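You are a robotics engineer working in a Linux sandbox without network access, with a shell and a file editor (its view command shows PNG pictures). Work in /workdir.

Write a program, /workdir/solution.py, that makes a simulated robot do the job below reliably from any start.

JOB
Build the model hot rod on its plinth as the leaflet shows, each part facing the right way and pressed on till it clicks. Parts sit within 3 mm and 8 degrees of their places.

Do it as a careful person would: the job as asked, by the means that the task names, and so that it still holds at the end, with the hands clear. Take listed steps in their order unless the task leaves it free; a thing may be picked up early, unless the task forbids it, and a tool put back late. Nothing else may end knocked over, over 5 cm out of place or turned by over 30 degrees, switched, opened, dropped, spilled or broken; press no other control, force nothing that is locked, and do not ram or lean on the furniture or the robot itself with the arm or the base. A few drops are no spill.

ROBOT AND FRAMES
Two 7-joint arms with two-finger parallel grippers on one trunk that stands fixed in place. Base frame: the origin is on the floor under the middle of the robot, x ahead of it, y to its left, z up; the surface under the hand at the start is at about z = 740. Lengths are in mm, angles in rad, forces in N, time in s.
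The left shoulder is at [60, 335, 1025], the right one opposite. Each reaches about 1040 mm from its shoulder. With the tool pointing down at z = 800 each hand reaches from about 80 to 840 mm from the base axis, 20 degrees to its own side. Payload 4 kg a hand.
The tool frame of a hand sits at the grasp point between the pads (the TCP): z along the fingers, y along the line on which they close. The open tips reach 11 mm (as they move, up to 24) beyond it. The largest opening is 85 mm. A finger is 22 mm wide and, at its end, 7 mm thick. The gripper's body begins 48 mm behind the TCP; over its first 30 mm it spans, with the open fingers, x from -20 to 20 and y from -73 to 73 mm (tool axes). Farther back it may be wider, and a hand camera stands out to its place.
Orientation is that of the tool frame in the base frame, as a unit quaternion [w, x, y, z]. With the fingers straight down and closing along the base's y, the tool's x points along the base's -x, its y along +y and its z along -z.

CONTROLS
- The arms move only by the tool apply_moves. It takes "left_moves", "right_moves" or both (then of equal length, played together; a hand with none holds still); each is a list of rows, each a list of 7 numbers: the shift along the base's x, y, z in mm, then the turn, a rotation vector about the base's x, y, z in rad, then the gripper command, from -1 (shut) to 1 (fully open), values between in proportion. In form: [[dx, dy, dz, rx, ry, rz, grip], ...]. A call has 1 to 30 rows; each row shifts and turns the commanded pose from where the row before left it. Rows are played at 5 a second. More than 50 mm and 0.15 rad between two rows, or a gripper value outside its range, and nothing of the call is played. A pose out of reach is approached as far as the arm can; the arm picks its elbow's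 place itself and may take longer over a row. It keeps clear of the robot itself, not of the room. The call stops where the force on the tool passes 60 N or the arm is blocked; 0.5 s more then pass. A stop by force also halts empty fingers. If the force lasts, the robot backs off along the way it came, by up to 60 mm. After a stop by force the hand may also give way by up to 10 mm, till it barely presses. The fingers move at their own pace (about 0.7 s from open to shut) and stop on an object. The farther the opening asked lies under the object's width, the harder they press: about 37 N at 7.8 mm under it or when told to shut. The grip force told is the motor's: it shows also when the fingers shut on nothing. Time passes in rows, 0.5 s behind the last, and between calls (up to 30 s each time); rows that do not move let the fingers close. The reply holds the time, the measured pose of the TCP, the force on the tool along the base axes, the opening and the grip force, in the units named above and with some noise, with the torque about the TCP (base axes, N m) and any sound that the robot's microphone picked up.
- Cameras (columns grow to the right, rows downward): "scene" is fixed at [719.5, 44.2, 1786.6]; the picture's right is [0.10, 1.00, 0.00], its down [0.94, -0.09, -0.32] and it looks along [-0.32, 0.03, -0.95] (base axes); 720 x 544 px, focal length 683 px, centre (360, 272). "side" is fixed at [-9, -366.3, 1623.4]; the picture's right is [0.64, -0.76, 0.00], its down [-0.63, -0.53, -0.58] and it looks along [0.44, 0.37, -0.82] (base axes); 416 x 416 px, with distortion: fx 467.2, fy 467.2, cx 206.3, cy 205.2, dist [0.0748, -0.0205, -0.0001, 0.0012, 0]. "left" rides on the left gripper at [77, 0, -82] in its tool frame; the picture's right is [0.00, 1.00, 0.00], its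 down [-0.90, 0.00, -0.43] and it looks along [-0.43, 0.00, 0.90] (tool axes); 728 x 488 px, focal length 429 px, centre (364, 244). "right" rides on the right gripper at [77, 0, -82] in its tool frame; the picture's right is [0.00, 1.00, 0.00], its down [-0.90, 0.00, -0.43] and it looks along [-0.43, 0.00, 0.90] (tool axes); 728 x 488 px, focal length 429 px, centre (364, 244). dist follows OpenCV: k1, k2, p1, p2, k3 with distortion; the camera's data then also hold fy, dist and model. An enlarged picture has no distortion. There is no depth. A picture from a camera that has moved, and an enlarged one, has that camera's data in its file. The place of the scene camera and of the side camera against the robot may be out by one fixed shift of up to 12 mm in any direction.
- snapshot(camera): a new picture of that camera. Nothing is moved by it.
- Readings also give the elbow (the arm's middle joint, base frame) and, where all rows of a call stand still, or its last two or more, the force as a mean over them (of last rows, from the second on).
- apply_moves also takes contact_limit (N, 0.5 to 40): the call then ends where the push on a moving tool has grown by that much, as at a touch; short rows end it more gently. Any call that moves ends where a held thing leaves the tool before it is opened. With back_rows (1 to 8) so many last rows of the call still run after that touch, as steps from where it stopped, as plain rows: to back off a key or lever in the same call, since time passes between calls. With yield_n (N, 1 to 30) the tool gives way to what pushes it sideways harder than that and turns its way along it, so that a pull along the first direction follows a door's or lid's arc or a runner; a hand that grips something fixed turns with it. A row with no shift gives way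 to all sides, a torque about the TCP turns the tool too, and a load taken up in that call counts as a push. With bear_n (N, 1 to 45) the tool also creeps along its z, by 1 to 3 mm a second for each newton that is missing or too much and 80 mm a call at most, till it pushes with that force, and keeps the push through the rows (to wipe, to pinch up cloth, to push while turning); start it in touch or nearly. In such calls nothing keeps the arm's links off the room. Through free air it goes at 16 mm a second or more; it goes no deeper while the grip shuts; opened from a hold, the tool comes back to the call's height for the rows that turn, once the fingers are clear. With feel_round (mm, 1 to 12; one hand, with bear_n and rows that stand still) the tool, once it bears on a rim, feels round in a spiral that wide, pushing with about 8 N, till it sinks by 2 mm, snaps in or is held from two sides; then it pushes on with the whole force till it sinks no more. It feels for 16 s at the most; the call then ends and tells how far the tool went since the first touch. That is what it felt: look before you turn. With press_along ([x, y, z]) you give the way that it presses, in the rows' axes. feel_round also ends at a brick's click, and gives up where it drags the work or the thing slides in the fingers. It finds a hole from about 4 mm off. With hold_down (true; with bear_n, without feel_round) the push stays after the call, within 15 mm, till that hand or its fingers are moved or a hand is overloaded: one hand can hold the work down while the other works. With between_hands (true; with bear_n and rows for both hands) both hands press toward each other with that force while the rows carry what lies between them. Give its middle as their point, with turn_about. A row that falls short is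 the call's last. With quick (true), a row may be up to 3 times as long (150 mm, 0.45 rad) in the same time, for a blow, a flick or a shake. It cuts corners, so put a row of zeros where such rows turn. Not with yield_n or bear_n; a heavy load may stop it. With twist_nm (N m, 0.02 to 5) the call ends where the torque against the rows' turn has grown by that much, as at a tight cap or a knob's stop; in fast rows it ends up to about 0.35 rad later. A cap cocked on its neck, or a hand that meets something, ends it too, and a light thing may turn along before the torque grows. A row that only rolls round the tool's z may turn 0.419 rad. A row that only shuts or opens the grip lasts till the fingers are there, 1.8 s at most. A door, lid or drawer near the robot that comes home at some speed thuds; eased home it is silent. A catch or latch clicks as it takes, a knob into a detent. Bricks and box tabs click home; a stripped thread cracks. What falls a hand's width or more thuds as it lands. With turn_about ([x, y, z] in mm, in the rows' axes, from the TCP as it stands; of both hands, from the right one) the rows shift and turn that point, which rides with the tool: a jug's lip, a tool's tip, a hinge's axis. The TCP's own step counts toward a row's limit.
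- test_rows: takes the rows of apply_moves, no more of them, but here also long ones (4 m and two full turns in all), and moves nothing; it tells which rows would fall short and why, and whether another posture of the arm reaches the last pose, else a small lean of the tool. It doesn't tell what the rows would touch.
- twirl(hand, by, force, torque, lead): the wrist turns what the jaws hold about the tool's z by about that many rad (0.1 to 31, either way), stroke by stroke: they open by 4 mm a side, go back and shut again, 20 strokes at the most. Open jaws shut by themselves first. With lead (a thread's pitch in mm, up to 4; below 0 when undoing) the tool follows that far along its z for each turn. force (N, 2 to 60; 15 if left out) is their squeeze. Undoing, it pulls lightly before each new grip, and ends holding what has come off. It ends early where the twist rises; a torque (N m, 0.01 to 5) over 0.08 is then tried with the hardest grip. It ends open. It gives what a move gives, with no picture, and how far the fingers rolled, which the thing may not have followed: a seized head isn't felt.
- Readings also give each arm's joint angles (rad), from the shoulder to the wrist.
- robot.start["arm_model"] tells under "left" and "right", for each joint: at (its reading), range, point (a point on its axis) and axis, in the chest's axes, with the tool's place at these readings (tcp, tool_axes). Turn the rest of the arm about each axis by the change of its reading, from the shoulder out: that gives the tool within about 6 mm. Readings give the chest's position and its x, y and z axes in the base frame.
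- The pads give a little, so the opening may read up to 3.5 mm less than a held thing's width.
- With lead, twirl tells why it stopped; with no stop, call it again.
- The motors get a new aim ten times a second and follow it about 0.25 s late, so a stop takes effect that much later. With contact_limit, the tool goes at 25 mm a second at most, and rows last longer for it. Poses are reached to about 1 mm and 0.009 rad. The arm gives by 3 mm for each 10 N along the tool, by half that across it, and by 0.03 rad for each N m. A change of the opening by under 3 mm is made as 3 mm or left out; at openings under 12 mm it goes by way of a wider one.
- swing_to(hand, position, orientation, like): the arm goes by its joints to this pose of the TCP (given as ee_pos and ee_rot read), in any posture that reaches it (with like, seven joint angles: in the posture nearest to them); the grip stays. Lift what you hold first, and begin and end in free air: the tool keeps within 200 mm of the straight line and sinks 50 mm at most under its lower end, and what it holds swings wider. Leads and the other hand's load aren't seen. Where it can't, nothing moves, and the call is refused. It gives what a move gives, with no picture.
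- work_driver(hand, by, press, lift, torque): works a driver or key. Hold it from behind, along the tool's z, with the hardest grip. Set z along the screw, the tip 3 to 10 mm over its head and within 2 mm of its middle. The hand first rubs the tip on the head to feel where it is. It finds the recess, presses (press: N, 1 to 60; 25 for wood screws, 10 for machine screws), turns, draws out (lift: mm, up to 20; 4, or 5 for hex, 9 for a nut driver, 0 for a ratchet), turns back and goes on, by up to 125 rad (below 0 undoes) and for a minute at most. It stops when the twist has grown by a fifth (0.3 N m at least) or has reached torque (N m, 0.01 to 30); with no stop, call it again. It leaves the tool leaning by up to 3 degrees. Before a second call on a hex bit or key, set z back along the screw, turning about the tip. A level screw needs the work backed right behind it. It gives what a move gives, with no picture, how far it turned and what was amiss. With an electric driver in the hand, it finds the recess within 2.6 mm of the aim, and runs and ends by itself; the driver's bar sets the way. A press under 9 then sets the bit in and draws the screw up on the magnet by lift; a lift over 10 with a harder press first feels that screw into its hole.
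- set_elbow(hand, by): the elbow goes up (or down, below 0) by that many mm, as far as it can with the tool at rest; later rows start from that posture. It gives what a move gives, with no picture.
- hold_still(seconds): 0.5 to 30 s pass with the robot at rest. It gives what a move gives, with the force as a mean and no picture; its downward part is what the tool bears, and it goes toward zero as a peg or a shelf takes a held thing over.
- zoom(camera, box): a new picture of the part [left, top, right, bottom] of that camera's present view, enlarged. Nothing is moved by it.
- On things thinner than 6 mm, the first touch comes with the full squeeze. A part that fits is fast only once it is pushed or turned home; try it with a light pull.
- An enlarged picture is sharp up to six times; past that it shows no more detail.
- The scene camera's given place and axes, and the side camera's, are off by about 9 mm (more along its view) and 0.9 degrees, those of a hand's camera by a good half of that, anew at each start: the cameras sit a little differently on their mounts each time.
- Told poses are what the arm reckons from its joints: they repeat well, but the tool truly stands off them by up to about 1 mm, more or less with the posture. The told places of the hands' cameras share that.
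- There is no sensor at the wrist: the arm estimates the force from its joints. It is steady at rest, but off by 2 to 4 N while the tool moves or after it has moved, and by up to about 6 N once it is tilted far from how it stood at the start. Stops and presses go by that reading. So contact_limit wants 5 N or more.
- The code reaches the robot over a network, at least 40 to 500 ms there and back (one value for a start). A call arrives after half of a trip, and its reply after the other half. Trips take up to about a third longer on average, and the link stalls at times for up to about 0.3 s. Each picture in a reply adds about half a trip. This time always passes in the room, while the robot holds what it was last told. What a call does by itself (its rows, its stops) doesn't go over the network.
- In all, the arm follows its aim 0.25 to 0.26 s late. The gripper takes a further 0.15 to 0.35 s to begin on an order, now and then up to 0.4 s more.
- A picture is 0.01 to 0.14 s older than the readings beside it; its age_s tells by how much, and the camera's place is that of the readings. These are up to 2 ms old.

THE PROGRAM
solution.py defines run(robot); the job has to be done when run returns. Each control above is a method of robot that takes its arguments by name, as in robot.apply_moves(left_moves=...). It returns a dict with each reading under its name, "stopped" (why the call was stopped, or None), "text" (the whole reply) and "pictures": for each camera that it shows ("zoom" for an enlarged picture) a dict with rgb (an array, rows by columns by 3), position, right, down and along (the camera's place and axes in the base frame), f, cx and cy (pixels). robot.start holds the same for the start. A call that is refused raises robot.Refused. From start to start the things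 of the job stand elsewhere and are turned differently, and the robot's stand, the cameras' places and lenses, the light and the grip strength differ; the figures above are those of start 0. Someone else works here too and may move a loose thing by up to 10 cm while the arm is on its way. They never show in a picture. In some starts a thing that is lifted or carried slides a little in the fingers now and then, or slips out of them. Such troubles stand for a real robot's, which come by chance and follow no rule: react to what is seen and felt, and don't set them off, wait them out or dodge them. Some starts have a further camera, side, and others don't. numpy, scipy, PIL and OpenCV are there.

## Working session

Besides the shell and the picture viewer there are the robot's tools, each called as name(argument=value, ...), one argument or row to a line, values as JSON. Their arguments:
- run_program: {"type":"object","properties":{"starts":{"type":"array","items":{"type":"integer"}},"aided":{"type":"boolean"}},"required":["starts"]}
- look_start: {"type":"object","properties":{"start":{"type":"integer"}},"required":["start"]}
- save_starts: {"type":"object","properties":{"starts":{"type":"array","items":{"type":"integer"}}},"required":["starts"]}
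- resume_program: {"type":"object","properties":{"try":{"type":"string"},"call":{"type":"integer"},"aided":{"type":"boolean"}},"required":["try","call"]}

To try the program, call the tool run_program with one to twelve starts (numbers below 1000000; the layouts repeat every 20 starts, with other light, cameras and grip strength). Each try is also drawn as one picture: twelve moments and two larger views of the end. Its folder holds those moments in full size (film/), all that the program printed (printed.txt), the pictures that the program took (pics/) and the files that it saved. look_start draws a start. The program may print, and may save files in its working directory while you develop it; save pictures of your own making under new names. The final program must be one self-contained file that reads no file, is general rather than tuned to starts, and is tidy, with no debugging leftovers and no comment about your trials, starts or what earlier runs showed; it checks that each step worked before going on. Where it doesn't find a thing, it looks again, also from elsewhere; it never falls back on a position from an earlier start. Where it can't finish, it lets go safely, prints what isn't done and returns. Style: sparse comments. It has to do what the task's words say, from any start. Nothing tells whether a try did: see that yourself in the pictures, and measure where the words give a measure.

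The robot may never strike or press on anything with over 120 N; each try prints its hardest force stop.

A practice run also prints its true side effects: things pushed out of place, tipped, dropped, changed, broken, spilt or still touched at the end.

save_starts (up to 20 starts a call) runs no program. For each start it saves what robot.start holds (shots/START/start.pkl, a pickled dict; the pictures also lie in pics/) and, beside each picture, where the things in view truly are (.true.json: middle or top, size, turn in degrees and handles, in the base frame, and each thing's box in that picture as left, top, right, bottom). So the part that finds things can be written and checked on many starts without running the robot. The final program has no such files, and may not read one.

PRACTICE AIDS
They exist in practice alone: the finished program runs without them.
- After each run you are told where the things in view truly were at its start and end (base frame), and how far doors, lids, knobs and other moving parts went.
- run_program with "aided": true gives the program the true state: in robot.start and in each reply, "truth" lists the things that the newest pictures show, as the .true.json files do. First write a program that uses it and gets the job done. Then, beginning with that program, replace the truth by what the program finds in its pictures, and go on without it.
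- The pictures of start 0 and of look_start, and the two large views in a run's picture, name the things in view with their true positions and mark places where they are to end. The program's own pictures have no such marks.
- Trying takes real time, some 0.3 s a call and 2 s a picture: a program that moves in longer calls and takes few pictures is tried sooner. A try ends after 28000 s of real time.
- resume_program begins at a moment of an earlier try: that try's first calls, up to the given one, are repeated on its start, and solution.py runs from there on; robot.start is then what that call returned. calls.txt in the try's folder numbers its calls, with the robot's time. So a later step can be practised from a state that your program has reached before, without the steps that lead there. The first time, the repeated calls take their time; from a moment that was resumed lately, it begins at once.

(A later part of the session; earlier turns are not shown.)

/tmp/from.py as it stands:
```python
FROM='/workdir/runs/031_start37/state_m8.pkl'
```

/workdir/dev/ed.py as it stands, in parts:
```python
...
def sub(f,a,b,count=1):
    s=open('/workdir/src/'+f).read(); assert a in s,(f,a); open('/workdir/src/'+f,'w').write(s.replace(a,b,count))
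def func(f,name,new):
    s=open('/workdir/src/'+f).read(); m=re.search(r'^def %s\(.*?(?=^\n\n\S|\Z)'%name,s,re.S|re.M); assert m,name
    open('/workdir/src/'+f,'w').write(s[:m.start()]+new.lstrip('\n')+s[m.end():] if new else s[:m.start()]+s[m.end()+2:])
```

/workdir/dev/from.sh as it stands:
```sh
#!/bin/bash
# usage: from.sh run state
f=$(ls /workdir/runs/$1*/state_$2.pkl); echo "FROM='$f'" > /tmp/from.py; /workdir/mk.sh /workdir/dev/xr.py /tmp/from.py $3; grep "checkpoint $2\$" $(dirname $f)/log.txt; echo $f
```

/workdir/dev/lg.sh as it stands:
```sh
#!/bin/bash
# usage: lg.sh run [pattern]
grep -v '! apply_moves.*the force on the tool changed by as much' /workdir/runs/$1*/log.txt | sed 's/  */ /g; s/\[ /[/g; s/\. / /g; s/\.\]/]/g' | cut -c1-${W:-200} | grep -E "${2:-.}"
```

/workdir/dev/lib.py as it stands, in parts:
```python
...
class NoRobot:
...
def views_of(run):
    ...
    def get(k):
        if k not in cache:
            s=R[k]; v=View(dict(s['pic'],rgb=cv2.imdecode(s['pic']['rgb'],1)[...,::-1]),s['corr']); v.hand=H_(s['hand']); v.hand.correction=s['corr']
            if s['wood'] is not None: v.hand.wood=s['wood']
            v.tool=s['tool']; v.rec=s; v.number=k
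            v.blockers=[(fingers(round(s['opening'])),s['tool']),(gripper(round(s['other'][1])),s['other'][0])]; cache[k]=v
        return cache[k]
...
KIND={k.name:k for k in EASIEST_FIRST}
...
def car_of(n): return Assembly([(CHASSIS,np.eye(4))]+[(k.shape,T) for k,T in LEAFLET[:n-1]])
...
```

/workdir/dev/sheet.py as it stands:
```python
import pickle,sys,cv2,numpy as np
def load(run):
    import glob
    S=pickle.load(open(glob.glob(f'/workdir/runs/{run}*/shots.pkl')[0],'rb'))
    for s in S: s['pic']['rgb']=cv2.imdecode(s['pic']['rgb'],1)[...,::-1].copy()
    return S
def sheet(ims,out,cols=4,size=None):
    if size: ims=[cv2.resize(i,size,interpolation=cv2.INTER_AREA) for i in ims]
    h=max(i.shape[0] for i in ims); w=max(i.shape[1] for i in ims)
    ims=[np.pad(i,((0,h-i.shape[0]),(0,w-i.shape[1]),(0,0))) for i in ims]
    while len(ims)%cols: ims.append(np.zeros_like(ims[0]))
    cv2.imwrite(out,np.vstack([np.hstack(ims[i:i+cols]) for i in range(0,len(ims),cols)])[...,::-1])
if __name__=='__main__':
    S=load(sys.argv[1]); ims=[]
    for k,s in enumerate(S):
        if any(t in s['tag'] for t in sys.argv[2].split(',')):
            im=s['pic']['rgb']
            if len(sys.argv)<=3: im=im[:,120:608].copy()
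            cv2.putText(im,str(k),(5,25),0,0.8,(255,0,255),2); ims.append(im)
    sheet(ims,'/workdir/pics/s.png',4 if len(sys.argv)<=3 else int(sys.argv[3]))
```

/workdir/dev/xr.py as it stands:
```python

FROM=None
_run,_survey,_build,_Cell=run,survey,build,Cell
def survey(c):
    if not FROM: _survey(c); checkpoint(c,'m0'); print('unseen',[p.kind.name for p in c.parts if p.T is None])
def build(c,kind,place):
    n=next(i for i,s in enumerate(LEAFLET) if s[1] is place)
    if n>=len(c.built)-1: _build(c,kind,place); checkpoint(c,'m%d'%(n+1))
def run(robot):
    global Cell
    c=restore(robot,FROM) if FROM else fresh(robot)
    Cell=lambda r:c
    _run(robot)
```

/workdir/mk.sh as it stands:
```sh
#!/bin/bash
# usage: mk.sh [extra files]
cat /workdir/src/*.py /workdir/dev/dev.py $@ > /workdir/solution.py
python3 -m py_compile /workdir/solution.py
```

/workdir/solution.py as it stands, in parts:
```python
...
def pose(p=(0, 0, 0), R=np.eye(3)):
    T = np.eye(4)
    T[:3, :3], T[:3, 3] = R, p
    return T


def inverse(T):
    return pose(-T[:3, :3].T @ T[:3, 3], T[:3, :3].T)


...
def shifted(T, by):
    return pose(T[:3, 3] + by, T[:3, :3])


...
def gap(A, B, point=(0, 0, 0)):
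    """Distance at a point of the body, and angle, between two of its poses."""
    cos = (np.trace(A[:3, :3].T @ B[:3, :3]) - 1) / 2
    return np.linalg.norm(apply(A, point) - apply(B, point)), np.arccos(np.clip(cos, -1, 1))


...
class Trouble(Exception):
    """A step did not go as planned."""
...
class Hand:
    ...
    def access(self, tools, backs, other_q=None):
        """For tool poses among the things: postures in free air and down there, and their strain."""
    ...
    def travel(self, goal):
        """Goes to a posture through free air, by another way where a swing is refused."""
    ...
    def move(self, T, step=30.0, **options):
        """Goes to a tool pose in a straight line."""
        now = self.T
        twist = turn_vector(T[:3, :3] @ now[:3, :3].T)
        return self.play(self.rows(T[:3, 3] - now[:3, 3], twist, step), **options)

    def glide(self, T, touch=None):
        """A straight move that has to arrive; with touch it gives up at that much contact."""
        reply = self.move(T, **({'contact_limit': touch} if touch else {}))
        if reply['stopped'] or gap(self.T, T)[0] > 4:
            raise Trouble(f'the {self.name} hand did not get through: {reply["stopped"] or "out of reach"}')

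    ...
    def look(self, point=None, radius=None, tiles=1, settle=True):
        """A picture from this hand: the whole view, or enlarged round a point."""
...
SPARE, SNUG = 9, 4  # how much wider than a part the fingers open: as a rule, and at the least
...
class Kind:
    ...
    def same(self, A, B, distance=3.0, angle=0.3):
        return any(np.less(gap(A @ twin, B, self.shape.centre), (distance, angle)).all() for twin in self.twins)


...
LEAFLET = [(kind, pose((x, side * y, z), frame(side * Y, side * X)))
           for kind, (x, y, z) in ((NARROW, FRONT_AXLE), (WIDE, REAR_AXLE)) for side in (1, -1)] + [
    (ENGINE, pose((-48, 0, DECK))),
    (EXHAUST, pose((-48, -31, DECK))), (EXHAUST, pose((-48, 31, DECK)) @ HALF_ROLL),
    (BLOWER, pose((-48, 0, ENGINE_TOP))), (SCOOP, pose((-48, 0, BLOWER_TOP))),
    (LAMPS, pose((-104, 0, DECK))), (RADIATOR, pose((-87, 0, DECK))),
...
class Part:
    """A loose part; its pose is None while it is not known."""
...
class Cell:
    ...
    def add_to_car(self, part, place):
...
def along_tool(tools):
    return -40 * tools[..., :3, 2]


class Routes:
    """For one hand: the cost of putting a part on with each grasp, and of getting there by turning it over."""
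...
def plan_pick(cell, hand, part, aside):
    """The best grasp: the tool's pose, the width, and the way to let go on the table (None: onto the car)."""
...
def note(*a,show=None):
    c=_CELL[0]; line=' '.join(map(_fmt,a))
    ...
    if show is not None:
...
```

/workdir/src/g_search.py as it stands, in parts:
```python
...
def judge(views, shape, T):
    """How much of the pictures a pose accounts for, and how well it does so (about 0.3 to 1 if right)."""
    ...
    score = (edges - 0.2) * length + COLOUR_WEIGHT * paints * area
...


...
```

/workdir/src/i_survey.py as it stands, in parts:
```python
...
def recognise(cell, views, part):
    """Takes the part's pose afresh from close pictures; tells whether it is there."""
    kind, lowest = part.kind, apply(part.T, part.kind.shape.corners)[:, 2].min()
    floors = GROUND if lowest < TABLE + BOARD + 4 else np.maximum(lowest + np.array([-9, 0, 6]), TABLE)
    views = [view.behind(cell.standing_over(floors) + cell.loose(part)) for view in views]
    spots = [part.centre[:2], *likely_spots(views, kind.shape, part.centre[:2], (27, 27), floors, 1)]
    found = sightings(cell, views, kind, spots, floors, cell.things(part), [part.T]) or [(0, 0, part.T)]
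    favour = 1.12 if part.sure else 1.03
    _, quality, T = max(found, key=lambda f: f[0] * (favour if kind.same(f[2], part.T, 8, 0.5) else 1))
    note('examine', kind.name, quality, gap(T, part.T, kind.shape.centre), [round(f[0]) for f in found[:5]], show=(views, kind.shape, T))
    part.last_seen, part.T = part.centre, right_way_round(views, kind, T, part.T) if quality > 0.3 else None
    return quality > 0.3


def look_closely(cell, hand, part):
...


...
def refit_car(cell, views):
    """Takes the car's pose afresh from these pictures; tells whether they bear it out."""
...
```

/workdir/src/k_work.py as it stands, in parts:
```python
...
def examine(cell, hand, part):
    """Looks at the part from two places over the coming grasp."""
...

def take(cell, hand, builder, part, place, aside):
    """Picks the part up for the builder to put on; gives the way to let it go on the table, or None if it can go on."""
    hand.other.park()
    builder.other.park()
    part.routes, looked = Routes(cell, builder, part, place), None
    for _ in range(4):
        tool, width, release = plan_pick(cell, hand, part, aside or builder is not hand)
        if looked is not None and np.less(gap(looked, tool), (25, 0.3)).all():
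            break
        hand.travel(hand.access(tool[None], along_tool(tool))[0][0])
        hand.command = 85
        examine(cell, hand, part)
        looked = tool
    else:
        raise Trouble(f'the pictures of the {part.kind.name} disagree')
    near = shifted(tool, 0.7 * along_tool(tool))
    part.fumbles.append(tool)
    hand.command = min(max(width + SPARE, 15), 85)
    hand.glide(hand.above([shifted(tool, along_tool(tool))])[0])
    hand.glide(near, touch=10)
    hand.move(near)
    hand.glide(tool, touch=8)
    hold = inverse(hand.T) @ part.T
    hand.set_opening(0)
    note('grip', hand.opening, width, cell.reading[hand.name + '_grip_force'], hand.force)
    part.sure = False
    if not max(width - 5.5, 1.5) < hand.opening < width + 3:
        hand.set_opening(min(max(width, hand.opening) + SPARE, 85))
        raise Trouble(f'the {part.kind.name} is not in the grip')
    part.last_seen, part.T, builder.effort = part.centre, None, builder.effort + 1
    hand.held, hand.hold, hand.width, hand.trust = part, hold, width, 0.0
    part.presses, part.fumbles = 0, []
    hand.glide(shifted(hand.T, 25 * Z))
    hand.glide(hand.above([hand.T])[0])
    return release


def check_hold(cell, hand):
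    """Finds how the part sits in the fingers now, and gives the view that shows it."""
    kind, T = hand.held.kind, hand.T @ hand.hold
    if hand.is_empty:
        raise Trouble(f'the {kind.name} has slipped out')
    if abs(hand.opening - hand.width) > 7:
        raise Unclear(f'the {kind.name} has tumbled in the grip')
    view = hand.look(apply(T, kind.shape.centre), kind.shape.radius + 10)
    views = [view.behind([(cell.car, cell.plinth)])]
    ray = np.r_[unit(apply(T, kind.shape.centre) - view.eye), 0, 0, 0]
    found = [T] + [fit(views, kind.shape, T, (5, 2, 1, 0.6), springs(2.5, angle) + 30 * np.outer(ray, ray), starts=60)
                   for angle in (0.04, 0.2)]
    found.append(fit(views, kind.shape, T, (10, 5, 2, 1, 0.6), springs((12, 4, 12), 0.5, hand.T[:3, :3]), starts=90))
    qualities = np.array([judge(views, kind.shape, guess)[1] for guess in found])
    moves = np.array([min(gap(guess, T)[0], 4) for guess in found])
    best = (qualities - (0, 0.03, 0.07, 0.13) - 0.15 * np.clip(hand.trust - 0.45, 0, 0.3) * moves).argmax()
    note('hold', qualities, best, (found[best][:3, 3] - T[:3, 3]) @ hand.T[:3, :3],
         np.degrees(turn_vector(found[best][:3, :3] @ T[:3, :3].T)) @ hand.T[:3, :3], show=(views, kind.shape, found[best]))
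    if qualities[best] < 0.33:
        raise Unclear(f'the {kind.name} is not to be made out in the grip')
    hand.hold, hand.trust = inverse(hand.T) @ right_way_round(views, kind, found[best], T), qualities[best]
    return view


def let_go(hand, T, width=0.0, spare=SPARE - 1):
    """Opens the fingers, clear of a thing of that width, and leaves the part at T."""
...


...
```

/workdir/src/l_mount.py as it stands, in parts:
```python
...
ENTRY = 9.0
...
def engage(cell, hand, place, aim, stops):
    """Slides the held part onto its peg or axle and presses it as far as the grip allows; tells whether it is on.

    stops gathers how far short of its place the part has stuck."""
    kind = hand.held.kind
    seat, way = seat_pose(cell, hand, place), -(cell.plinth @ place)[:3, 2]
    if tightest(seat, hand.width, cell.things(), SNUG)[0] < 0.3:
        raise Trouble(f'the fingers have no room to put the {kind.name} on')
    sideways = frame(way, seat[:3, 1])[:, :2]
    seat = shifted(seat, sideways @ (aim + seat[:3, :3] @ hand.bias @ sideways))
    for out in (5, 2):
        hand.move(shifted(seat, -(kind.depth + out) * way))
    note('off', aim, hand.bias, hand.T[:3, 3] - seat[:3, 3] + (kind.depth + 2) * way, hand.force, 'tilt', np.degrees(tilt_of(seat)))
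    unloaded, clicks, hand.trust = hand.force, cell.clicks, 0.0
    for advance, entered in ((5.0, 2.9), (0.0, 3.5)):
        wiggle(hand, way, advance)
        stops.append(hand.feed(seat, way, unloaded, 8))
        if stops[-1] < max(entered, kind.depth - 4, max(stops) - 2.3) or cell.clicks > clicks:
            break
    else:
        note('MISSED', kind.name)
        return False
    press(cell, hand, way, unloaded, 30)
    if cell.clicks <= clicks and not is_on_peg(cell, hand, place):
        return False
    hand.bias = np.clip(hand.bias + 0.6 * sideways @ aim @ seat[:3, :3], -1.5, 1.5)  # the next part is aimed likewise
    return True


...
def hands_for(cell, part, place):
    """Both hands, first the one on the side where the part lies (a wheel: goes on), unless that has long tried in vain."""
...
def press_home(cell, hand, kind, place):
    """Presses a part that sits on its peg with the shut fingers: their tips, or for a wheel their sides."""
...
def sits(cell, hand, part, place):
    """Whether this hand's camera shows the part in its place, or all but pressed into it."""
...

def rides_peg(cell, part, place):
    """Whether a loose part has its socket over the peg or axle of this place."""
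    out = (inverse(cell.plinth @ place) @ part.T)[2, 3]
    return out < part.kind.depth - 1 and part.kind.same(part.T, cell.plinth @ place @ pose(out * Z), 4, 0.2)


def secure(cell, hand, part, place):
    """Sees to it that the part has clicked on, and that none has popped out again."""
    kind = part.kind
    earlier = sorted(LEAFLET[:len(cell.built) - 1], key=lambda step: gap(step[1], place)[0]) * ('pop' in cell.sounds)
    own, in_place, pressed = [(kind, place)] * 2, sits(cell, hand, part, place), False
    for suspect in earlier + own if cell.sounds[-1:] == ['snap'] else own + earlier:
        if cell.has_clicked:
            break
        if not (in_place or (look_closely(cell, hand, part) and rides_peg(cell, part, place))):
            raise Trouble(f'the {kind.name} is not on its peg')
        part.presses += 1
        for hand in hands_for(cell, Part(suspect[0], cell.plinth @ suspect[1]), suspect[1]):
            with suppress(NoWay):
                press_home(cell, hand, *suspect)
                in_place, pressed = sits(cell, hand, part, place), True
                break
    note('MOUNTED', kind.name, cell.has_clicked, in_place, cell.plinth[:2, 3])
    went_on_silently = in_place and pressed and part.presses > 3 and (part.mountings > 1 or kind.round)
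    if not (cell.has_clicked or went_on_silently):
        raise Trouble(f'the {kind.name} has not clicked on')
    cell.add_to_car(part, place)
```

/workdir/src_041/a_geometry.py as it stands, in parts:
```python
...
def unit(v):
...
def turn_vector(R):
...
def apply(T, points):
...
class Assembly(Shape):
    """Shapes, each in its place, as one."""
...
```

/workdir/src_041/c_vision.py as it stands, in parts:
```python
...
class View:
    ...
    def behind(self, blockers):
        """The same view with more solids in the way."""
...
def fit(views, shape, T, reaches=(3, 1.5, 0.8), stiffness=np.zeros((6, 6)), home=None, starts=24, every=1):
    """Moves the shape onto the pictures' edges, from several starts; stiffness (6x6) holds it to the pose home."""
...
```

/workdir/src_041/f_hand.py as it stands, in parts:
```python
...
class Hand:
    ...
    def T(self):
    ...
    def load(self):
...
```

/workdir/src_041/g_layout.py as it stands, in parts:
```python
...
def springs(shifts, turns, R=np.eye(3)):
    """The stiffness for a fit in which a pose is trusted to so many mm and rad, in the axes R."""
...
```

```bash
cd /workdir; grep -hE "pop" runs/0[34]*/log.txt | wc -l; grep -lE "pop" runs/0[34]*/log.txt; cat /tmp/seat3.py; cat dev/lib.py
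```

```text
8
runs/035_start37/log.txt
runs/039_start244/log.txt
runs/039_start246/log.txt
runs/043_start408/log.txt
import pickle,numpy as np
np.set_printoptions(precision=2,suppress=True,linewidth=200)
o=pickle.load(open('/tmp/seat2_0.pkl','rb'))+pickle.load(open('/tmp/seat2_1.pkl','rb'))
up=[r for r in o if r[2]]; print(len(up),len(o))
print('tight shift sd',np.array([r[4][1] for r in up]).std(0), 'q',np.percentile([r[3][1] for r in up],[0,10,50]))
for r in up:
    q,D=r[3],r[4]
    if q[2:].max()>q[1]+0.02 or abs(D[1:4,0]).max()>2.2: print(r[0],r[1],q,'x',D[1:,0].round(1),'y',D[1:,1].round(1),'z',D[1:,2].round(1),'ry',D[1:,4].round(0))
import sys,glob,pickle,os,time,json
sys.path.insert(0,'/workdir/dev')
from sheet import load,sheet
for _f in sorted(glob.glob('/workdir/src/*.py')): exec(compile(open(_f).read(),_f,'exec'))
def note(*a,show=None): print(*[round(x,2) if isinstance(x,float) else x for x in a])
np.set_printoptions(precision=2,suppress=True,linewidth=200)
def overlay(view,items,crop=None,size=None,label='',flip=False):
    im=(255*(view.rgb/255.)**0.8).astype('u1')
    pts=[]
    for shape,T in items:
        k=visible_edges(view,shape,T); P=apply(T,shape.edge_points[k]); t=shape.tangents[k]@T[:3,:3].T*shape.lengths[k,None]*0.3
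        pts.append((view.project(P-t)[0],view.project(P+t)[0]))
    s=1; o=np.zeros(2)
    if crop is not None:
        uv=view.project(np.vstack([apply(T,sh.corners) for sh,T in items]))[0]; c=(uv.min(0)+uv.max(0))/2; r=(uv.max(0)-uv.min(0)).max()/2*crop
        s=size/2/r; o=c-r
        im=cv2.warpAffine(im,np.array([[s,0,-o[0]*s],[0,s,-o[1]*s]]),(size,size),flags=cv2.INTER_LINEAR)
    for A,B in pts:
        for a,b in zip((A-o)*s*16,(B-o)*s*16): cv2.line(im,tuple(a.astype(int).tolist()),tuple(b.astype(int).tolist()),(0,255,60),1,cv2.LINE_AA,4)
    if flip: im=im[::-1,::-1].copy()
    cv2.putText(im,label,(4,16),0,0.5,(255,0,255),1,cv2.LINE_AA)
    return im
def yawpose(p,deg): return pose(p,turn(Z*np.radians(deg)))
class H_:
    def __init__(s,name): s.name=name; s.correction=np.eye(4); s.wood=np.array([127.,100,76])
def loadv(run,tags=None):
    S=load(run); hands={h:H_(h) for h in HANDS}; out=[]
    for k,s in enumerate(S):
        if tags and not any(s['tag'].startswith(t) for t in tags): continue
        im=s['pic']['rgb']
        if im.shape[1]>800: s['pic']['rgb']=stitched([[im[:488,:728],im[:488,728:]],[im[488:,:728],im[488:,728:]]])
        v=View(s['pic'],s['corr']); v.hand=hands[s['hand']]; v.tool=s['tool']; v.tag=s['tag']; v.number=k; v.rec=s
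        v.blockers=[(fingers(round(s['opening'])),s['tool'])]; out.append(v)
    return out,hands
def pp(T): return str(T[:3,3].round(1))+str(np.degrees(turn_vector(T[:3,:3])).round(2))
def ortho(v,T,O,U,V,ur,vr,k=8,grid=5,label=''):
    u=np.arange(ur[0],ur[1],1/k); w=np.arange(vr[1],vr[0],-1/k)
    P=np.array(O,float)+u[None,:,None]*np.array(U,float)+w[:,None,None]*np.array(V,float)
    im=sample(v.rgb,v.project(apply(T,P))[0]); im=(255*(im/255.)**0.8).astype('u1'); g=im.copy()
    for a in np.arange(np.ceil(ur[0]/grid)*grid,ur[1],grid):
        x=int(round((a-ur[0])*k)); cv2.line(g,(x,0),(x,9999),(0,255,255),1)
    for a in np.arange(np.ceil(vr[0]/grid)*grid,vr[1],grid):
        y=int(round((vr[1]-a)*k)); cv2.line(g,(0,y),(9999,y),(0,255,255),1)
    im=cv2.addWeighted(im,0.7,g,0.3,0)
    for a in np.arange(np.ceil(ur[0]/grid/2)*grid*2,ur[1],grid*2): cv2.putText(im,f'{a:.0f}',(int((a-ur[0])*k)-8,12),0,0.4,(255,255,0),1)
    for a in np.arange(np.ceil(vr[0]/grid/2)*grid*2,vr[1],grid*2): cv2.putText(im,f'{a:.0f}',(0,int((vr[1]-a)*k)+4),0,0.4,(255,255,0),1)
    cv2.putText(im,label,(30,im.shape[0]-6),0,0.5,(255,0,255),1)
    return im
class Cc: pass
def scene(st):
    """calibrated mat views of a start, by side, and the layout"""
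    f=f'/workdir/dev/scene{st}.pkl'
    run={6:'010',0:'010'}.get(st,RUNS.get(st,'011'))+f'_start{st}'
    V,H=loadv(run)
    if not os.path.exists(f):
        views=V[:6]; c=Cc()
        g=sweep(views, CHASSIS, (480, 40), (240, 330), np.arange(0, 360, 4), 4); T=best_of((rough_support(views,CHASSIS,T),T) for T in g)[1]
        g=sweep(views, STAND, T[:2, 3] + (190, 0), (130, 200), np.arange(-24, 25, 3), 4); S=best_of((rough_support(views,STAND,T),T) for T in g)[1]
        c.plinth=calibrate([v for v in V[6:] if v.tag!='mat' and v.size[0]>800],T)[0]
        for v in V: v.T=v.told@v.hand.correction
        c.stand=best_fit(views,STAND,[S])[1]; c.boards=[]
        for side in (1,-1):
            M=find_board(c,views,MAT,c.plinth[:2,3]+(20,290*side),(130,150),np.arange(-9,10,3))
            vs=[v for v in V if v.tag=='mat' and (v.hand.name=='left')==(side>0)]
            if edge_support(vs,MAT,M)[1]>1000: M=best_fit(vs,MAT,[M])[1]
            c.boards.append((MAT,M))
            c.boards.append((RACK,find_board(c,vs+views,RACK,M[:2,3]+(-175,0),(60,130),np.arange(-36,37,4))))
        pickle.dump(dict(plinth=c.plinth,stand=c.stand,boards=[T for _,T in c.boards],corr={h:H[h].correction for h in H}),open(f,'wb'))
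    L=pickle.load(open(f,'rb')); c=Cc(); c.plinth,c.stand=L['plinth'],L['stand']; c.boards=list(zip((MAT,RACK,MAT,RACK),L['boards'])); c.parts=[]
    for v in V: v.T=v.told@L['corr'][v.hand.name]
    c.views={h:[v for v in V if v.tag=='mat' and v.hand.name==h] for h in HANDS}; c.mats=dict(zip(HANDS,L['boards'][::2]))
    for h in HANDS:
        g=table_grid(c.plinth[:2,3],(120,400),10); px=[on_grid(v,v.softened,g,TABLE)[on_grid(v,v.free,g,TABLE)>0] for v in V[:6] if v.hand.name==h]
        H[h].wood=np.median(np.vstack(px),0)
    c.truth={}
    for j in glob.glob(f'/workdir/shots/{st%20}/pics/*.true.json'):
        for t in json.load(open(j))['things']: c.truth[(t['name'],tuple(t['centre']))]=t
    c.truth=list(c.truth.values())
    return c
RUNS={}
_src=open('/workdir/dev/dev.py').read()
exec(_src[_src.index("class _Counting"):_src.index("def checkpoint")]); exec(_src[_src.index("def restore"):_src.index("_travel=")]); import pickle as _pk; _N=[0]; _CELL=[None]
class NoRobot:
    start=None; Refused=RuntimeError
def state(run,name): return restore(NoRobot(),glob.glob(f'/workdir/runs/{run}*/state_{name}.pkl')[0])
def _all(f):
    out=[]
    with open(f,'rb') as h:
        while True:
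            try: out.append(pickle.load(h))
            except EOFError: return out
def views_of(run):
    d=glob.glob(f'/workdir/runs/{run}'+'*'*(run[-1]!='/'))[0]; R=_all(d+'/views.pkl') if os.path.exists(d+'/views.pkl') else []; cache={}
    def get(k):
        if k not in cache:
            s=R[k]; v=View(dict(s['pic'],rgb=cv2.imdecode(s['pic']['rgb'],1)[...,::-1]),s['corr']); v.hand=H_(s['hand']); v.hand.correction=s['corr']
            if s['wood'] is not None: v.hand.wood=s['wood']
            v.tool=s['tool']; v.rec=s; v.number=k
            v.blockers=[(fingers(round(s['opening'])),s['tool']),(gripper(round(s['other'][1])),s['other'][0])]; cache[k]=v
        return cache[k]
    return get,R,(_all(d+'/fits.pkl') if os.path.exists(d+'/fits.pkl') else [])
KIND={k.name:k for k in EASIEST_FIRST}
@lru_cache(None)
def car_of(n): return Assembly([(CHASSIS,np.eye(4))]+[(k.shape,T) for k,T in LEAFLET[:n-1]])
def grid_of(ims,cols,out):
    h,w=ims[0].shape[:2]; ims=ims+[np.zeros_like(ims[0])]*(-len(ims)%cols)
    cv2.imwrite(out,np.vstack([np.hstack(ims[i:i+cols]) for i in range(0,len(ims),cols)])[...,::-1])
```

```bash
cd /workdir; sed -n '145,222p' src/h_grasps.py; sed -n '120,140p' src/a_geometry.py; grep -n "def right_way_round" -A16 src/*.py | cut -d- -f3- ; cat /tmp/seat2.py
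```

```text
                solid = swept_hand(round(width), self.spare)[0]
                self.bounds[j] = np.minimum(self.bounds[j], solid.distance(local).clip(0) + apart)
        self.bounds[k], self.exact[k] = room, True
        return False


class Kind:
    """A kind of part: it is best pressed on over its crown, and twins are the turns that leave it as it is.

    It goes on leaning about its y axis where that keeps the gripper off the parts behind it."""

    def __init__(self, name, side, model, pinch_axes, crown, twins=(0,), depth=5.0, lean=0.0):
        self.name, self.side, self.pinch_axes, self.crown, self.depth = name, side, pinch_axes, crown, depth
        self.shape, self.lean = Shape(*model), pose(R=turn(lean * Y))
        self.twins = [pose(R=turn(a * Z)) for a in twins]
        self.round = len(twins) > 2

    @cached_property
    def faces(self):
        return resting_faces(self.shape)

    @cached_property
    def templates(self):
        return Templates(self.shape)

    @cached_property
    def grasps(self):
        return Grasps(self)

    @cached_property
    def turns(self):
        ups = [turn(a * Y) @ Z for a in np.linspace(0, np.pi, 17)] if self.round else sphere_points(250)
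        return upright_on(ups, 36)

    @cached_property
    def lying_turns(self):
        return upright_on([Z, -Z, X] if self.round else [up for up, _ in self.faces], 48)

    def distinct(self, poses, distance, angle):
        kept = []
        for T in poses:
            if not any(self.same(T, other, distance, angle) for other in kept):
                kept.append(T)
        return kept

    def same(self, A, B, distance=3.0, angle=0.3):
        return any(np.less(gap(A @ twin, B, self.shape.centre), (distance, angle)).all() for twin in self.twins)


SPINS, HALF_TURNS = np.arange(24) * np.pi / 12, (0, np.pi)
NARROW = Kind('narrow wheel', 'left', wheel_model(20.0, 12.0), [Y], (0, 0, 12), SPINS, 8.7)
WIDE = Kind('wide wheel', 'right', wheel_model(24.9, 22.0), [Y], (0, 0, 22), SPINS, 18.5)
ENGINE = Kind('engine block', 'left', engine_model(), [X, Y], (0, 0, 35))
BLOWER = Kind('blower', 'left', blower_model(), [X, Y, Z], (0, 0, 20))
SCOOP = Kind('air scoop', 'left', scoop_model(), [X, Y, Z], (2, 0, 18))
RADIATOR = Kind('radiator', 'left', radiator_model(), [X, Y], (0, 0, 44))
LAMPS = Kind('headlamp bar', 'left', lamps_model(), [X, Y, Z], (0, 0, 12), lean=-0.08)
EXHAUST = Kind('exhaust', 'left', exhaust_model(), [X, Y], (0, -5, 31))
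BODY = Kind('body', 'right', body_model(), [X, Y], (0, 0, 9))
SEAT = Kind('seat', 'right', seat_model(), [X, Y, Z], (-3, 0, 11))
COLUMN = Kind('steering column', 'right', column_model(), [X, Y], (-3, 0, 42))
WINDSCREEN = Kind('windscreen', 'right', windscreen_model(), [X, Y], (0, 0, 33), HALF_TURNS)
ROLL_BAR = Kind('roll bar', 'right', roll_bar_model(), [X, Y], (0, 0, 64), HALF_TURNS)
TANK = Kind('tank', 'right', tank_model(), [X, Y], (0, 0, 35), HALF_TURNS)
EASIEST_FIRST = [BODY, ENGINE, SCOOP, RADIATOR, TANK, ROLL_BAR, WIDE, NARROW, EXHAUST, SEAT, BLOWER, WINDSCREEN,
                 LAMPS, COLUMN]

ENGINE_TOP, BLOWER_TOP, FLOOR, DASH = DECK + 30, DECK + 44.7, DECK + 8.5, DECK + 30.4
LEAFLET = [(kind, pose((x, side * y, z), frame(side * Y, side * X)))
           for kind, (x, y, z) in ((NARROW, FRONT_AXLE), (WIDE, REAR_AXLE)) for side in (1, -1)] + [
    (ENGINE, pose((-48, 0, DECK))),
    (EXHAUST, pose((-48, -31, DECK))), (EXHAUST, pose((-48, 31, DECK)) @ HALF_ROLL),
    (BLOWER, pose((-48, 0, ENGINE_TOP))), (SCOOP, pose((-48, 0, BLOWER_TOP))),
    (LAMPS, pose((-104, 0, DECK))), (RADIATOR, pose((-87, 0, DECK))),
    (BODY, pose((26, 0, DECK))),
    (COLUMN, pose((9, -12.5, FLOOR))), (SEAT, pose((40, -12.5, FLOOR))), (SEAT, pose((40, 12.5, FLOOR))),
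    (WINDSCREEN, pose((-6, 0, DASH))),
    (TANK, pose((97, 0, DECK))), (ROLL_BAR, pose((73, 0, DECK)))]
def mirrored(points):
    """The points (x, y, z) together with (x, -y, z)."""
    points = np.asarray(points, float)
    return np.vstack([points, points * [1, -1, 1]])


def peg(x, y, z, half_x, half_y):
    return np.vstack([box(half_x, half_y, (0, 4.1)), box(half_x - 0.9, half_y - 0.9, (4.1, 5))]) + [x, y, z]


def panel(x, y, z):
    """The corners, in order, of a box that is flat in one of its spans."""
    corners = box(x, y, z)
    flat = np.ptp(corners, axis=0).argmin()
    return corners.reshape(2, 2, 2, 3).take(0, flat).reshape(4, 3)[[0, 1, 3, 2]]


def socket(half_x, half_y):
    return 'any', panel(half_x, half_y, 0)


src/g_search.py:136:def right_way_round(views, kind, T, likely):
    """A wheel's faces have much the same edges: the ring round the hub tells them apart, if it shows."""
    if not kind.round:
        return T
    radius, _, width = kind.shape.high
    evidence = 0.01 * T[:3, 2] @ likely[:3, 2]
    for view in views:
        eye = apply(inverse(T), view.eye)
        outer = eye[2] > width / 2
        rings = np.array([apply(T, circle(outer * width * Z, Z, share * radius, 32)) for share in (0.5, 0.685)])
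        seen = view.shows(rings[0]) & view.shows(rings[1])
        if abs(unit(eye - outer * width * Z)[2]) > 0.15 and seen.sum() > 8:
            hub, ring = view.colours(view.project(rings)[0])[:, seen, 2]
            evidence += (np.median(ring - hub) + 0.4) * (1 if outer else -1)
    return T if evidence >= 0 else T @ pose(width * Z, turn(np.pi * X))


import sys; sys.path.insert(0,'/workdir/dev')
from lib import *
def cands(views,shape,T,tool):
    ray = np.r_[unit(apply(T, shape.centre) - views[0].eye), 0, 0, 0]; R=tool[:3,:3]
    found=[T,fit(views,shape,T,(3,1.5,0.8,0.6),springs((0.8,3,0.8),0.012,R)+30*np.outer(ray,ray),starts=60)]
    found+=[fit(views, shape, T, (5, 2, 1, 0.6), springs(2.5, angle) + 30 * np.outer(ray, ray), starts=60) for angle in (0.04, 0.2)]
    found.append(fit(views, shape, T, (10, 5, 2, 1, 0.6), springs((12, 4, 12), 0.5, R), starts=90))
    return found,np.array([judge(views,shape,g)[1] for g in found])
if __name__=='__main__':
  out=[]
  for d in sorted(glob.glob('/workdir/runs/039_*')+glob.glob('/workdir/runs/04*_*'))[int(sys.argv[1])::2]:
    run=d.split('/')[-1]; get,R,F=views_of(run); prev=None
    for tag,ks,name,T1,line in F:
        if tag=='hold' and prev=='examine' and name=='seat':
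            v=get(ks[0]); T=v.tool@v.rec['held'][1]; Rt=v.tool[:3,:3]; sh=SEAT.shape
            vs=[v.behind([(car_of(v.rec['built']),v.rec['plinth'])])]
            found,q=cands(vs,sh,T,v.tool)
            D=[np.r_[(U[:3,3]-T[:3,3])@Rt,np.degrees(turn_vector(U[:3,:3]@T[:3,:3].T))@Rt] for U in found]
            out.append((run[-3:],ks[0],(Rt.T@T[:3,2])[2]<-0.9,q,np.array(D)))
        if tag in('examine','hold'): prev=tag
  pickle.dump(out,open(f'/tmp/seat2_{sys.argv[1]}.pkl','wb'))
```

```bash
cd /workdir; for r in runs/04[0-3]*; do grep -B3 MISSED $r/log.txt | grep -E " fed |MISSED" | awk '{if($5=="fed") printf "%s ",$6; else print $6,$7}'; done | awk '{print}' | sort -k3 | head -70 | column -c 200
```

```text
bash: column: command not found
```

```bash
cd /workdir; for r in runs/039* runs/04[0-3]*; do grep -B6 MISSED $r/log.txt | grep -E " fed |MISSED" | awk '{if($5=="fed") printf "%s ",$6; else print $6}'; done | awk '{k=$NF; $NF=""; a[k]=a[k] "| " $0} END{for(k in a) print k, a[k]}' | cut -c1-400
```

```text
narrow | 7.54 7.49 | 7.40 7.22 | 7.08 7.26 | 7.44 7.29 | 7.48 7.43 | 7.72 7.46 | 7.51 7.44 | 7.48 7.57 | 7.33 7.49 | 7.74 7.47 | 7.05 7.40 | 7.16 7.12 | 8.44 8.31 | 7.22 7.27 | 7.89 7.73 | 7.38 7.60 | 7.32 7.69 | 7.70 7.65 | 7.27 7.08 | 7.64 7.81 | 7.01 7.03 
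tank | 4.71 4.61 
seat | 3.96 3.86 | 4.47 4.37 | 8.37 8.27 | 12.46 10.86 
windscreen | 5.12 5.02 | 7.31 7.31 | 5.07 5.07 | 7.62 7.62 | 4.67 4.57 | 5.68 5.88 
```

```bash
cd /workdir; cat > /tmp/seat4.py <<'EOF'
import sys; sys.path.insert(0,'/workdir/dev')
from lib import *
def cands(views,shape,T,tool):
    ray = np.r_[unit(apply(T, shape.centre) - views[0].eye), 0, 0, 0]; R=tool[:3,:3]
    found=[T,fit(views,shape,T,(3,1.5,0.8,0.6),springs((1.5,3,1.5),0.025,R)+30*np.outer(ray,ray),starts=60)]
    found+=[fit(views, shape, T, (5, 2, 1, 0.6), springs(2.5, angle) + 30 * np.outer(ray, ray), starts=60) for angle in (0.04, 0.2)]
    found.append(fit(views, shape, T, (10, 5, 2, 1, 0.6), springs((12, 4, 12), 0.5, R), starts=90))
    return found,np.array([judge(views,shape,g)[1] for g in found])
if __name__=='__main__':
  out=[]
  for d in sorted(glob.glob('/workdir/runs/039_*')+glob.glob('/workdir/runs/04*_*'))[int(sys.argv[1])::2]:
    run=d.split('/')[-1]; get,R,F=views_of(run); prev=None
    for tag,ks,name,T1,line in F:
        if tag=='hold' and prev=='examine' and name in('seat','windscreen','steering column','headlamp bar','exhaust'):
            v=get(ks[0]); T=v.tool@v.rec['held'][1]; Rt=v.tool[:3,:3]; sh=KIND[name].shape
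            vs=[v.behind([(car_of(v.rec['built']),v.rec['plinth'])])]
            found,q=cands(vs,sh,T,v.tool)
            D=[np.r_[(U[:3,3]-T[:3,3])@Rt,np.degrees(turn_vector(U[:3,:3]@T[:3,:3].T))@Rt] for U in found]
            out.append((run[-3:],ks[0],name,q,np.array(D)))
        if tag in('examine','hold'): prev=tag
  pickle.dump(out,open(f'/tmp/seat4_{sys.argv[1]}.pkl','wb'))
EOF
export OMP_NUM_THREADS=1; (timeout 560 python3 /tmp/seat4.py 0 & timeout 560 python3 /tmp/seat4.py 1; wait); cat > /tmp/seat5.py <<'EOF'
import pickle,numpy as np
np.set_printoptions(precision=2,suppress=True,linewidth=200)
o=pickle.load(open('/tmp/seat4_0.pkl','rb'))+pickle.load(open('/tmp/seat4_1.pkl','rb'))
for name in sorted({r[2] for r in o}):
    rs=[r for r in o if r[2]==name]; ch=0
    for r in rs:
        q,D=r[3],r[4]
        old=(q-(0,9,0.03,0.07,0.13)).argmax(); new=(q-(0,0.02,0.03,0.07,0.13)).argmax()
        d=np.linalg.norm(D[old,:3]-D[new,:3])
        if d>1.0: ch+=1; print('  ',r[0],r[1],q,old,new,D[old].round(1),D[new].round(1))
    print(name,len(rs),ch)
EOF
python3 /tmp/seat5.py
```

```text
   412 86 [0.1  0.43 0.26 0.26 0.29] 2 1 [-1.4 -3.9 -1.  -0.3 -0.  -0.1] [-1.1  0.6 -0.8  0.1  0.1 -0.1]
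exhaust 121 1
   313 112 [0.27 0.47 0.42 0.42 0.54] 4 1 [-0.7  1.3  1.   0.9  1.3  0. ] [ 0.1  1.2  0.1 -0.   0.   0. ]
headlamp bar 90 1
   217 154 [0.15 0.73 0.51 0.56 0.46] 3 1 [2.6 0.4 0.5 0.3 4.2 2.1] [-0.7  0.7 -0.3  0.1 -0.1  0. ]
seat 139 1
steering column 71 0
windscreen 66 0
```

```bash
cd /workdir; cp -r src src_043; cat > /tmp/e.py <<'EOF'
import sys; sys.path.insert(0,'/workdir/dev')
from ed import *
# A
sub('i_survey.py',"""    note('examine', kind.name""","""    T = min((T @ twin for twin in kind.twins), key=lambda U: gap(U, part.T)[1])
    note('examine', kind.name""")
sub('k_work.py',"""    part.routes, looked = Routes(cell, builder, part, place), None
    for _ in range(4):
        tool, width, release = plan_pick(cell, hand, part, aside or builder is not hand)
        if looked is not None and np.less(gap(looked, tool), (25, 0.3)).all():
            break
        hand.travel(hand.access(tool[None], along_tool(tool))[0][0])
        hand.command = 85
        examine(cell, hand, part)
        looked = tool
    else:
""","""    part.routes, looked, confirmed = Routes(cell, builder, part, place), None, 0
    for _ in range(5):
        tool, width, release = plan_pick(cell, hand, part, aside or builder is not hand)
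        if looked is not None and np.less(gap(looked, tool), (25, 0.3)).all():
            break
        hand.travel(hand.access(tool[None], along_tool(tool))[0][0])
        if confirmed == 2:
            break
        hand.command, looked, before = 85, tool, part.T
        examine(cell, hand, part)
        confirmed = confirmed + 1 if part.kind.same(before, part.T, 4, 0.15) else 0
    else:
""")
# B4
sub('k_work.py',"""    part.last_seen, part.T, builder.effort = part.centre, None, builder.effort + 1
    hand.held, hand.hold, hand.width, hand.trust = part, hold, width, 0.0
    part.presses, part.fumbles = 0, []
    hand.glide(shifted(hand.T, 25 * Z))
""","""    on_peg = rides_peg(cell, part, place)
    part.last_seen, part.T, builder.effort = part.centre, None, builder.effort + 1
    hand.held, hand.hold, hand.width, hand.trust = part, hold, width, 0.0
    part.presses, part.fumbles = 0, []
    hand.glide(shifted(hand.T, 25 * Z))
    if on_peg and not refit_car(cell, [hand.look().behind(hand.load)]):
        hand.move(tool, step=5.0, contact_limit=10)
        let_go(hand, tool @ hold, spare=SNUG)
        part.mountings += 1
        raise Trouble(f'the car comes up with the {part.kind.name}')
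""")
sub('k_work.py',"""def take(cell, hand, builder""",'''def rides_peg(cell, part, place):
    """Whether a loose part has its socket over the peg or axle of this place."""
    out = (inverse(cell.plinth @ place) @ part.T)[2, 3]
    return out < part.kind.depth - 1 and part.kind.same(part.T, cell.plinth @ place @ pose(out * Z), 4, 0.2)


def take(cell, hand, builder''')
func('l_mount.py','rides_peg','')
# B2
sub('k_work.py',"""    found = [T] + [fit(views, kind.shape, T, (5, 2, 1, 0.6), springs(2.5, angle) + 30 * np.outer(ray, ray), starts=60)
                   for angle in (0.04, 0.2)]
    found.append(fit(views, kind.shape, T, (10, 5, 2, 1, 0.6), springs((12, 4, 12), 0.5, hand.T[:3, :3]), starts=90))
""","""    axes, depth = hand.T[:3, :3], 30 * np.outer(ray, ray)
    found = [T] + [fit(views, kind.shape, T, reaches, stiffness, starts=starts) for reaches, stiffness, starts in (
        ((3, 1.5, 0.8, 0.6), springs((1.5, 3, 1.5), 0.025, axes) + depth, 60),
        ((5, 2, 1, 0.6), springs(2.5, 0.04) + depth, 60),
        ((5, 2, 1, 0.6), springs(2.5, 0.2) + depth, 60),
        ((10, 5, 2, 1, 0.6), springs((12, 4, 12), 0.5, axes), 90))]
""")
sub('k_work.py',"(0, 0.03, 0.07, 0.13)","(0, 0.025, 0.03, 0.07, 0.13)")
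# B1
sub('l_mount.py',"""    for out in (5, 2):
        hand.move(shifted(seat, -(kind.depth + out) * way))
""","""    for out in (ENTRY, 5, 2):
        hand.glide(shifted(seat, -(kind.depth + out) * way), touch=10)
""")
sub('l_mount.py',"max(stops) - 2.3)","min(max(stops), kind.depth + 1) - 2.3)")
# B3
func('l_mount.py','secure','''
def secure(cell, hand, part, place):
    """Sees to it that the part has clicked on, and that none has popped out again."""
    kind = part.kind
    near = sorted(LEAFLET[:len(cell.built) - 1], key=lambda step: gap(step[1], place)[0])[:7] * ('pop' in cell.sounds)
    own, in_place, pressed = [(kind, place)] * 2, sits(cell, hand, part, place), False
    for suspect in near + own if cell.sounds[-1:] == ['snap'] else own + near:
        if cell.has_clicked:
            break
        if not (in_place or (look_closely(cell, hand, part) and rides_peg(cell, part, place))):
            raise Trouble(f'the {kind.name} is not on its peg')
        part.presses += 1
        for hand in hands_for(cell, Part(suspect[0], cell.plinth @ suspect[1]), suspect[1]):
            with suppress(NoWay):
                press_home(cell, hand, *suspect)
                in_place, pressed = sits(cell, hand, part, place), True
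                break
    note('MOUNTED', kind.name, cell.has_clicked, in_place, cell.plinth[:2, 3])
    if not cell.has_clicked:
        # two clicks at once sound like one, so a part that has long stayed put under the fingers counts as on
        in_place = in_place or (look_closely(cell, hand, part) and kind.same(part.T, cell.plinth @ place, 2.5, 0.09))
        tried_enough = part.presses > 3 and (part.mountings > 1 or kind.round or 'snap' in cell.sounds)
        if not (in_place and pressed and tried_enough):
            raise Trouble(f'the {kind.name} has not clicked on')
    cell.add_to_car(part, place)
''')
EOF
python3 /tmp/e.py && ./mk.sh dev/xr.py && python3 -m py_compile solution.py && sed -n '/^def sits/,/^def secure/p' src/l_mount.py; for r in runs/039* runs/04[0-3]*; do grep -E " off \[" $r/log.txt; done | python3 -c "
import sys,re,numpy as np
R=[]
for l in sys.stdin:
    g=re.findall(r'\[([^\]]*)\]',l); R.append([float(x) for x in g[2].split()]+[float(x) for x in g[3].split()])
R=np.array(R); print(len(R)); d=np.linalg.norm(R[:,:3],axis=1); f=np.linalg.norm(R[:,3:],axis=1); print(np.sort(d)[-8:].round(1),np.sort(f)[-8:].round(1))"
```

```text
def sits(cell, hand, part, place):
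    """Whether this hand's camera shows the part in its place, or all but pressed into it."""
    kind = part.kind
    if not refit_car(cell, [hand.look().behind([(kind.shape, part.T)])]):
        search_for_car(cell, hand)
    part.T = cell.plinth @ place
    views = [hand.look(part.centre, kind.shape.radius + 15).behind(cell.fixtures())]
    T = fit(views, kind.shape, part.T, (3, 1.5, 0.8), springs(2, 0.1))
    note('sits', kind.name, cell.has_clicked, judge(views, kind.shape, T)[1], inverse(part.T) @ T, show=(views, kind.shape, T))
    return judge(views, kind.shape, T)[1] > 0.3 and kind.same(T, part.T, 2.5, 0.09)


def secure(cell, hand, part, place):
648
[1.6 1.7 1.7 1.8 2.  2.2 6.5 7.7] [ 4.4  4.5  4.8  5.2  7.   7.1 21.5 26.8]
```

```bash
cd /workdir; cat > /tmp/x_fast.py <<'EOF'
_restore=restore
def restore(robot,path):
    c=_restore(robot,path); kind,place=LEAFLET[len(c.built)-2]
    c.built.pop(); c.car=Assembly(c.built); c.clicks-=1
    p=Part(kind,c.plinth@place); p.presses=4; p.mountings=1; c.parts.insert(0,p)
    return c
_b2=build
def build(c,kind,place):
    if len(c.built)<=15: _b2(c,kind,place)
EOF
dev/from.sh 043_start408 m14 /tmp/x_fast.py; ls runs/043_start408 | head -40 | tr '\n' ' '
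```

```text
978 t1714 r1104 v164 == checkpoint m14
/workdir/runs/043_start408/state_m14.pkl
calls.txt film film.png fits.pkl log.txt pics printed.txt solution.py state_m0.pkl state_m1.pkl state_m10.pkl state_m11.pkl state_m12.pkl state_m13.pkl state_m14.pkl state_m2.pkl state_m3.pkl state_m4.pkl state_m5.pkl state_m6.pkl state_m7.pkl state_m8.pkl state_m9.pkl views.pkl 
```

resume_program(
  try="043_start408",
  call=978,
)

```text
start 408: the program ran to its end; ended at 2460 s after 482 calls; force stops 0; side effects: none; picture: runs/044_start408/film.png
truly, at the start (base frame, mm): chassis plinth middle [420.0, 129.0, 767.0], turned -148.0 degrees; narrow wheel middle [302.0, 451.0, 768.0], turned -89.0 degrees; narrow wheel middle [305.0, 361.0, 768.0], turned -89.0 degrees; wide wheel middle [312.0, -74.0, 773.0], turned -89.0 degrees; wide wheel middle [314.0, -164.0, 773.0], turned -89.0 degrees; engine block middle [380.0, 362.0, 766.0], turned 35.0 degrees; ribbed blower middle [586.0, 365.0, 755.0], turned -49.0 degrees; air scoop middle [414.0, 550.0, 751.0], turned -22.0 degrees; radiator middle [475.0, 376.0, 754.0], turned 52.0 degrees; headlamp bar middle [365.0, 427.0, 750.0], turned 179.0 degrees; exhaust stack middle [434.0, 481.0, 755.0], turned 7.0 degrees; exhaust stack middle [542.0, 465.0, 765.0], turned -90.0 degrees; car body middle [430.0, -105.0, 766.0], turned -90.0 degrees; bucket seat middle [480.0, -322.0, 751.0], turned 46.0 degrees; bucket seat middle [371.0, -269.0, 759.0], turned -78.0 degrees; steering column middle [423.0, -299.0, 754.0], turned 34.0 degrees
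truly, at the end (base frame, mm): chassis plinth middle [426.0, 128.0, 767.0], turned -150.0 degrees; narrow wheel middle [481.0, 209.0, 777.0], turned -150.0 degrees; narrow wheel middle [524.0, 136.0, 777.0], turned -150.0 degrees; wide wheel middle [339.0, 128.0, 782.0], turned -150.0 degrees; wide wheel middle [383.0, 52.0, 782.0], turned -150.0 degrees; engine block middle [465.0, 151.0, 806.0], turned -150.0 degrees; ribbed blower middle [472.0, 155.0, 828.0], turned -150.0 degrees; air scoop middle [469.0, 153.0, 842.0], turned -150.0 degrees; radiator middle [502.0, 172.0, 811.0], turned -150.0 degrees; headlamp bar middle [516.0, 181.0, 800.0], turned -150.0 degrees; exhaust stack middle [451.0, 181.0, 805.0], turned 31.0 degrees; exhaust stack middle [485.0, 123.0, 805.0], turned -150.0 degrees; car body middle [404.0, 115.0, 807.0], turned -150.0 degrees; bucket seat middle [480.0, -322.0, 751.0], turned 46.0 degrees; bucket seat middle [384.0, 118.0, 819.0], turned -150.0 degrees; steering column middle [408.0, 132.0, 819.0], turned -150.0 degrees
Not done, because the seat could not be put on. Still to go on: seat, seat, windscreen, tank, roll bar
```

```bash
cd /workdir; W=170 dev/lg.sh 044_start408 | grep -vE "carry|plan" | cut -d' ' -f1,4- | head -48
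```

```text
988 v2 examine seat 0.66 (1.47 0.01) (237 237 236 229 174)
993 v2 grip 8.00 8.50 38.80 [-2.3 -0.3 1.2]
996 v3 car 0.21 (0.21 0.20 0.17) [1.35 -1.08 -0.22] [0.1 0.05 0.17]
1000 v3 TROUBLE the car comes up with the seat 
1008 v5 car 0.48 (0.48 0.45 0.42) [0.67 -0.4 0.05] [-0.03 0.01 0.03]
1010 v6 sits seat False 0.61 [-0.3 -0.1 0.2][-0 -0 0]
1012 v6 MOUNTED seat False True [419.9 129 ]
1012 v6 TROUBLE the seat has not clicked on 
1021 v8 car 0.48 (0.48 0.45 0.42) [0.04 0.11 0.13] [-0.01 0 0.05]
1023 v9 sits seat False 0.64 [-0.3 -0.1 0.3][-0 -0 -0]
1025 v9 MOUNTED seat False True [419.9 128.9]
1025 v9 TROUBLE the seat has not clicked on 
1036 v11 examine seat 0.74 (1.42 0.00) (262 262 232 171 73)
1041 v11 grip 8.00 8.50 38.60 [-2.7 -1.3 2 ]
1044 v12 car 0.22 (0.22 0.20 0.16) [0.83 -1.34 -0.27] [0.11 0.03 -0.37]
1048 v12 TROUBLE the car comes up with the seat 
1056 v14 car 0.47 (0.47 0.44 0.41) [-0.91 -0.17 -0.04] [0.01 0 -0.01]
1058 v15 sits seat False 0.65 [-0.2 -0.2 0.2][-0 -0 -0]
1060 v15 MOUNTED seat False True [420.6 129.6]
1060 v15 TROUBLE the seat has not clicked on 
1069 v17 car 0.48 (0.48 0.45 0.42) [0.07 -0.26 0.07] [0.01 0.01 0.07]
1071 v18 sits seat False 0.65 [-0.2 -0.1 0.2][-0 -0 -0]
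1073 v18 MOUNTED seat False True [420.4 129.7]
1073 v18 TROUBLE the seat has not clicked on 
1084 v20 examine seat 0.72 (1.22 0.00) (254 254 226 138 98)
1089 v20 grip 8.00 8.50 38.80 [-1.8 -1.3 1.3]
1092 v21 car 0.23 (0.23 0.18 0.13) [1.26 -1.25 -0.12] [0.11 -0 -0.18]
1096 v21 TROUBLE the car comes up with the seat 
1104 v23 car 0.47 (0.47 0.44 0.41) [0.24 0.52 -0.16] [-0.01 -0.01 -0.39]
1106 v24 sits seat False 0.64 [-0.2 -0.1 0.2][-0 -0 0]
1108 v24 MOUNTED seat False True [420.5 129.2]
1108 v24 TROUBLE the seat has not clicked on 
1117 v26 car 0.47 (0.47 0.44 0.41) [-0.08 -0.08 0.06] [-0.01 0 0.02]
1119 v27 sits seat False 0.62 [-0.2 -0.1 0.2][-0 -0 -0]
1121 v27 MOUNTED seat False True [420.5 129.3]
1121 v27 TROUBLE the seat has not clicked on 
1132 v29 examine seat 0.77 (1.28 0.00) (272 272 241 171 51)
1137 v29 grip 8.00 8.50 39.00 [-1.3 0.4 2.3]
1140 v30 car 0.23 (0.23 0.20 0.17) [0.81 -1.17 -0.15] [0.13 -0.02 -0.15]
1144 v30 TROUBLE the car comes up with the seat 
1152 v32 car 0.47 (0.47 0.44 0.41) [0.18 0.51 0.11] [0 -0.02 -0.15]
1154 v33 sits seat False 0.60 [-0.2 -0.1 0.2][-0 -0 -0]
1156 v33 MOUNTED seat False True [420.6 128.7]
1156 v33 TROUBLE the seat has not clicked on 
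1165 v35 car 0.50 (0.50 0.47 0.44) [-0.02 -0.11 -0.04] [-0.03 0.02 -0.05]
1167 v36 sits seat False 0.59 [-0.2 -0.2 0.2][-0 -0 -0]
1169 v36 MOUNTED seat False True [420.6 128.8]
1169 v36 TROUBLE the seat has not clicked on 
```

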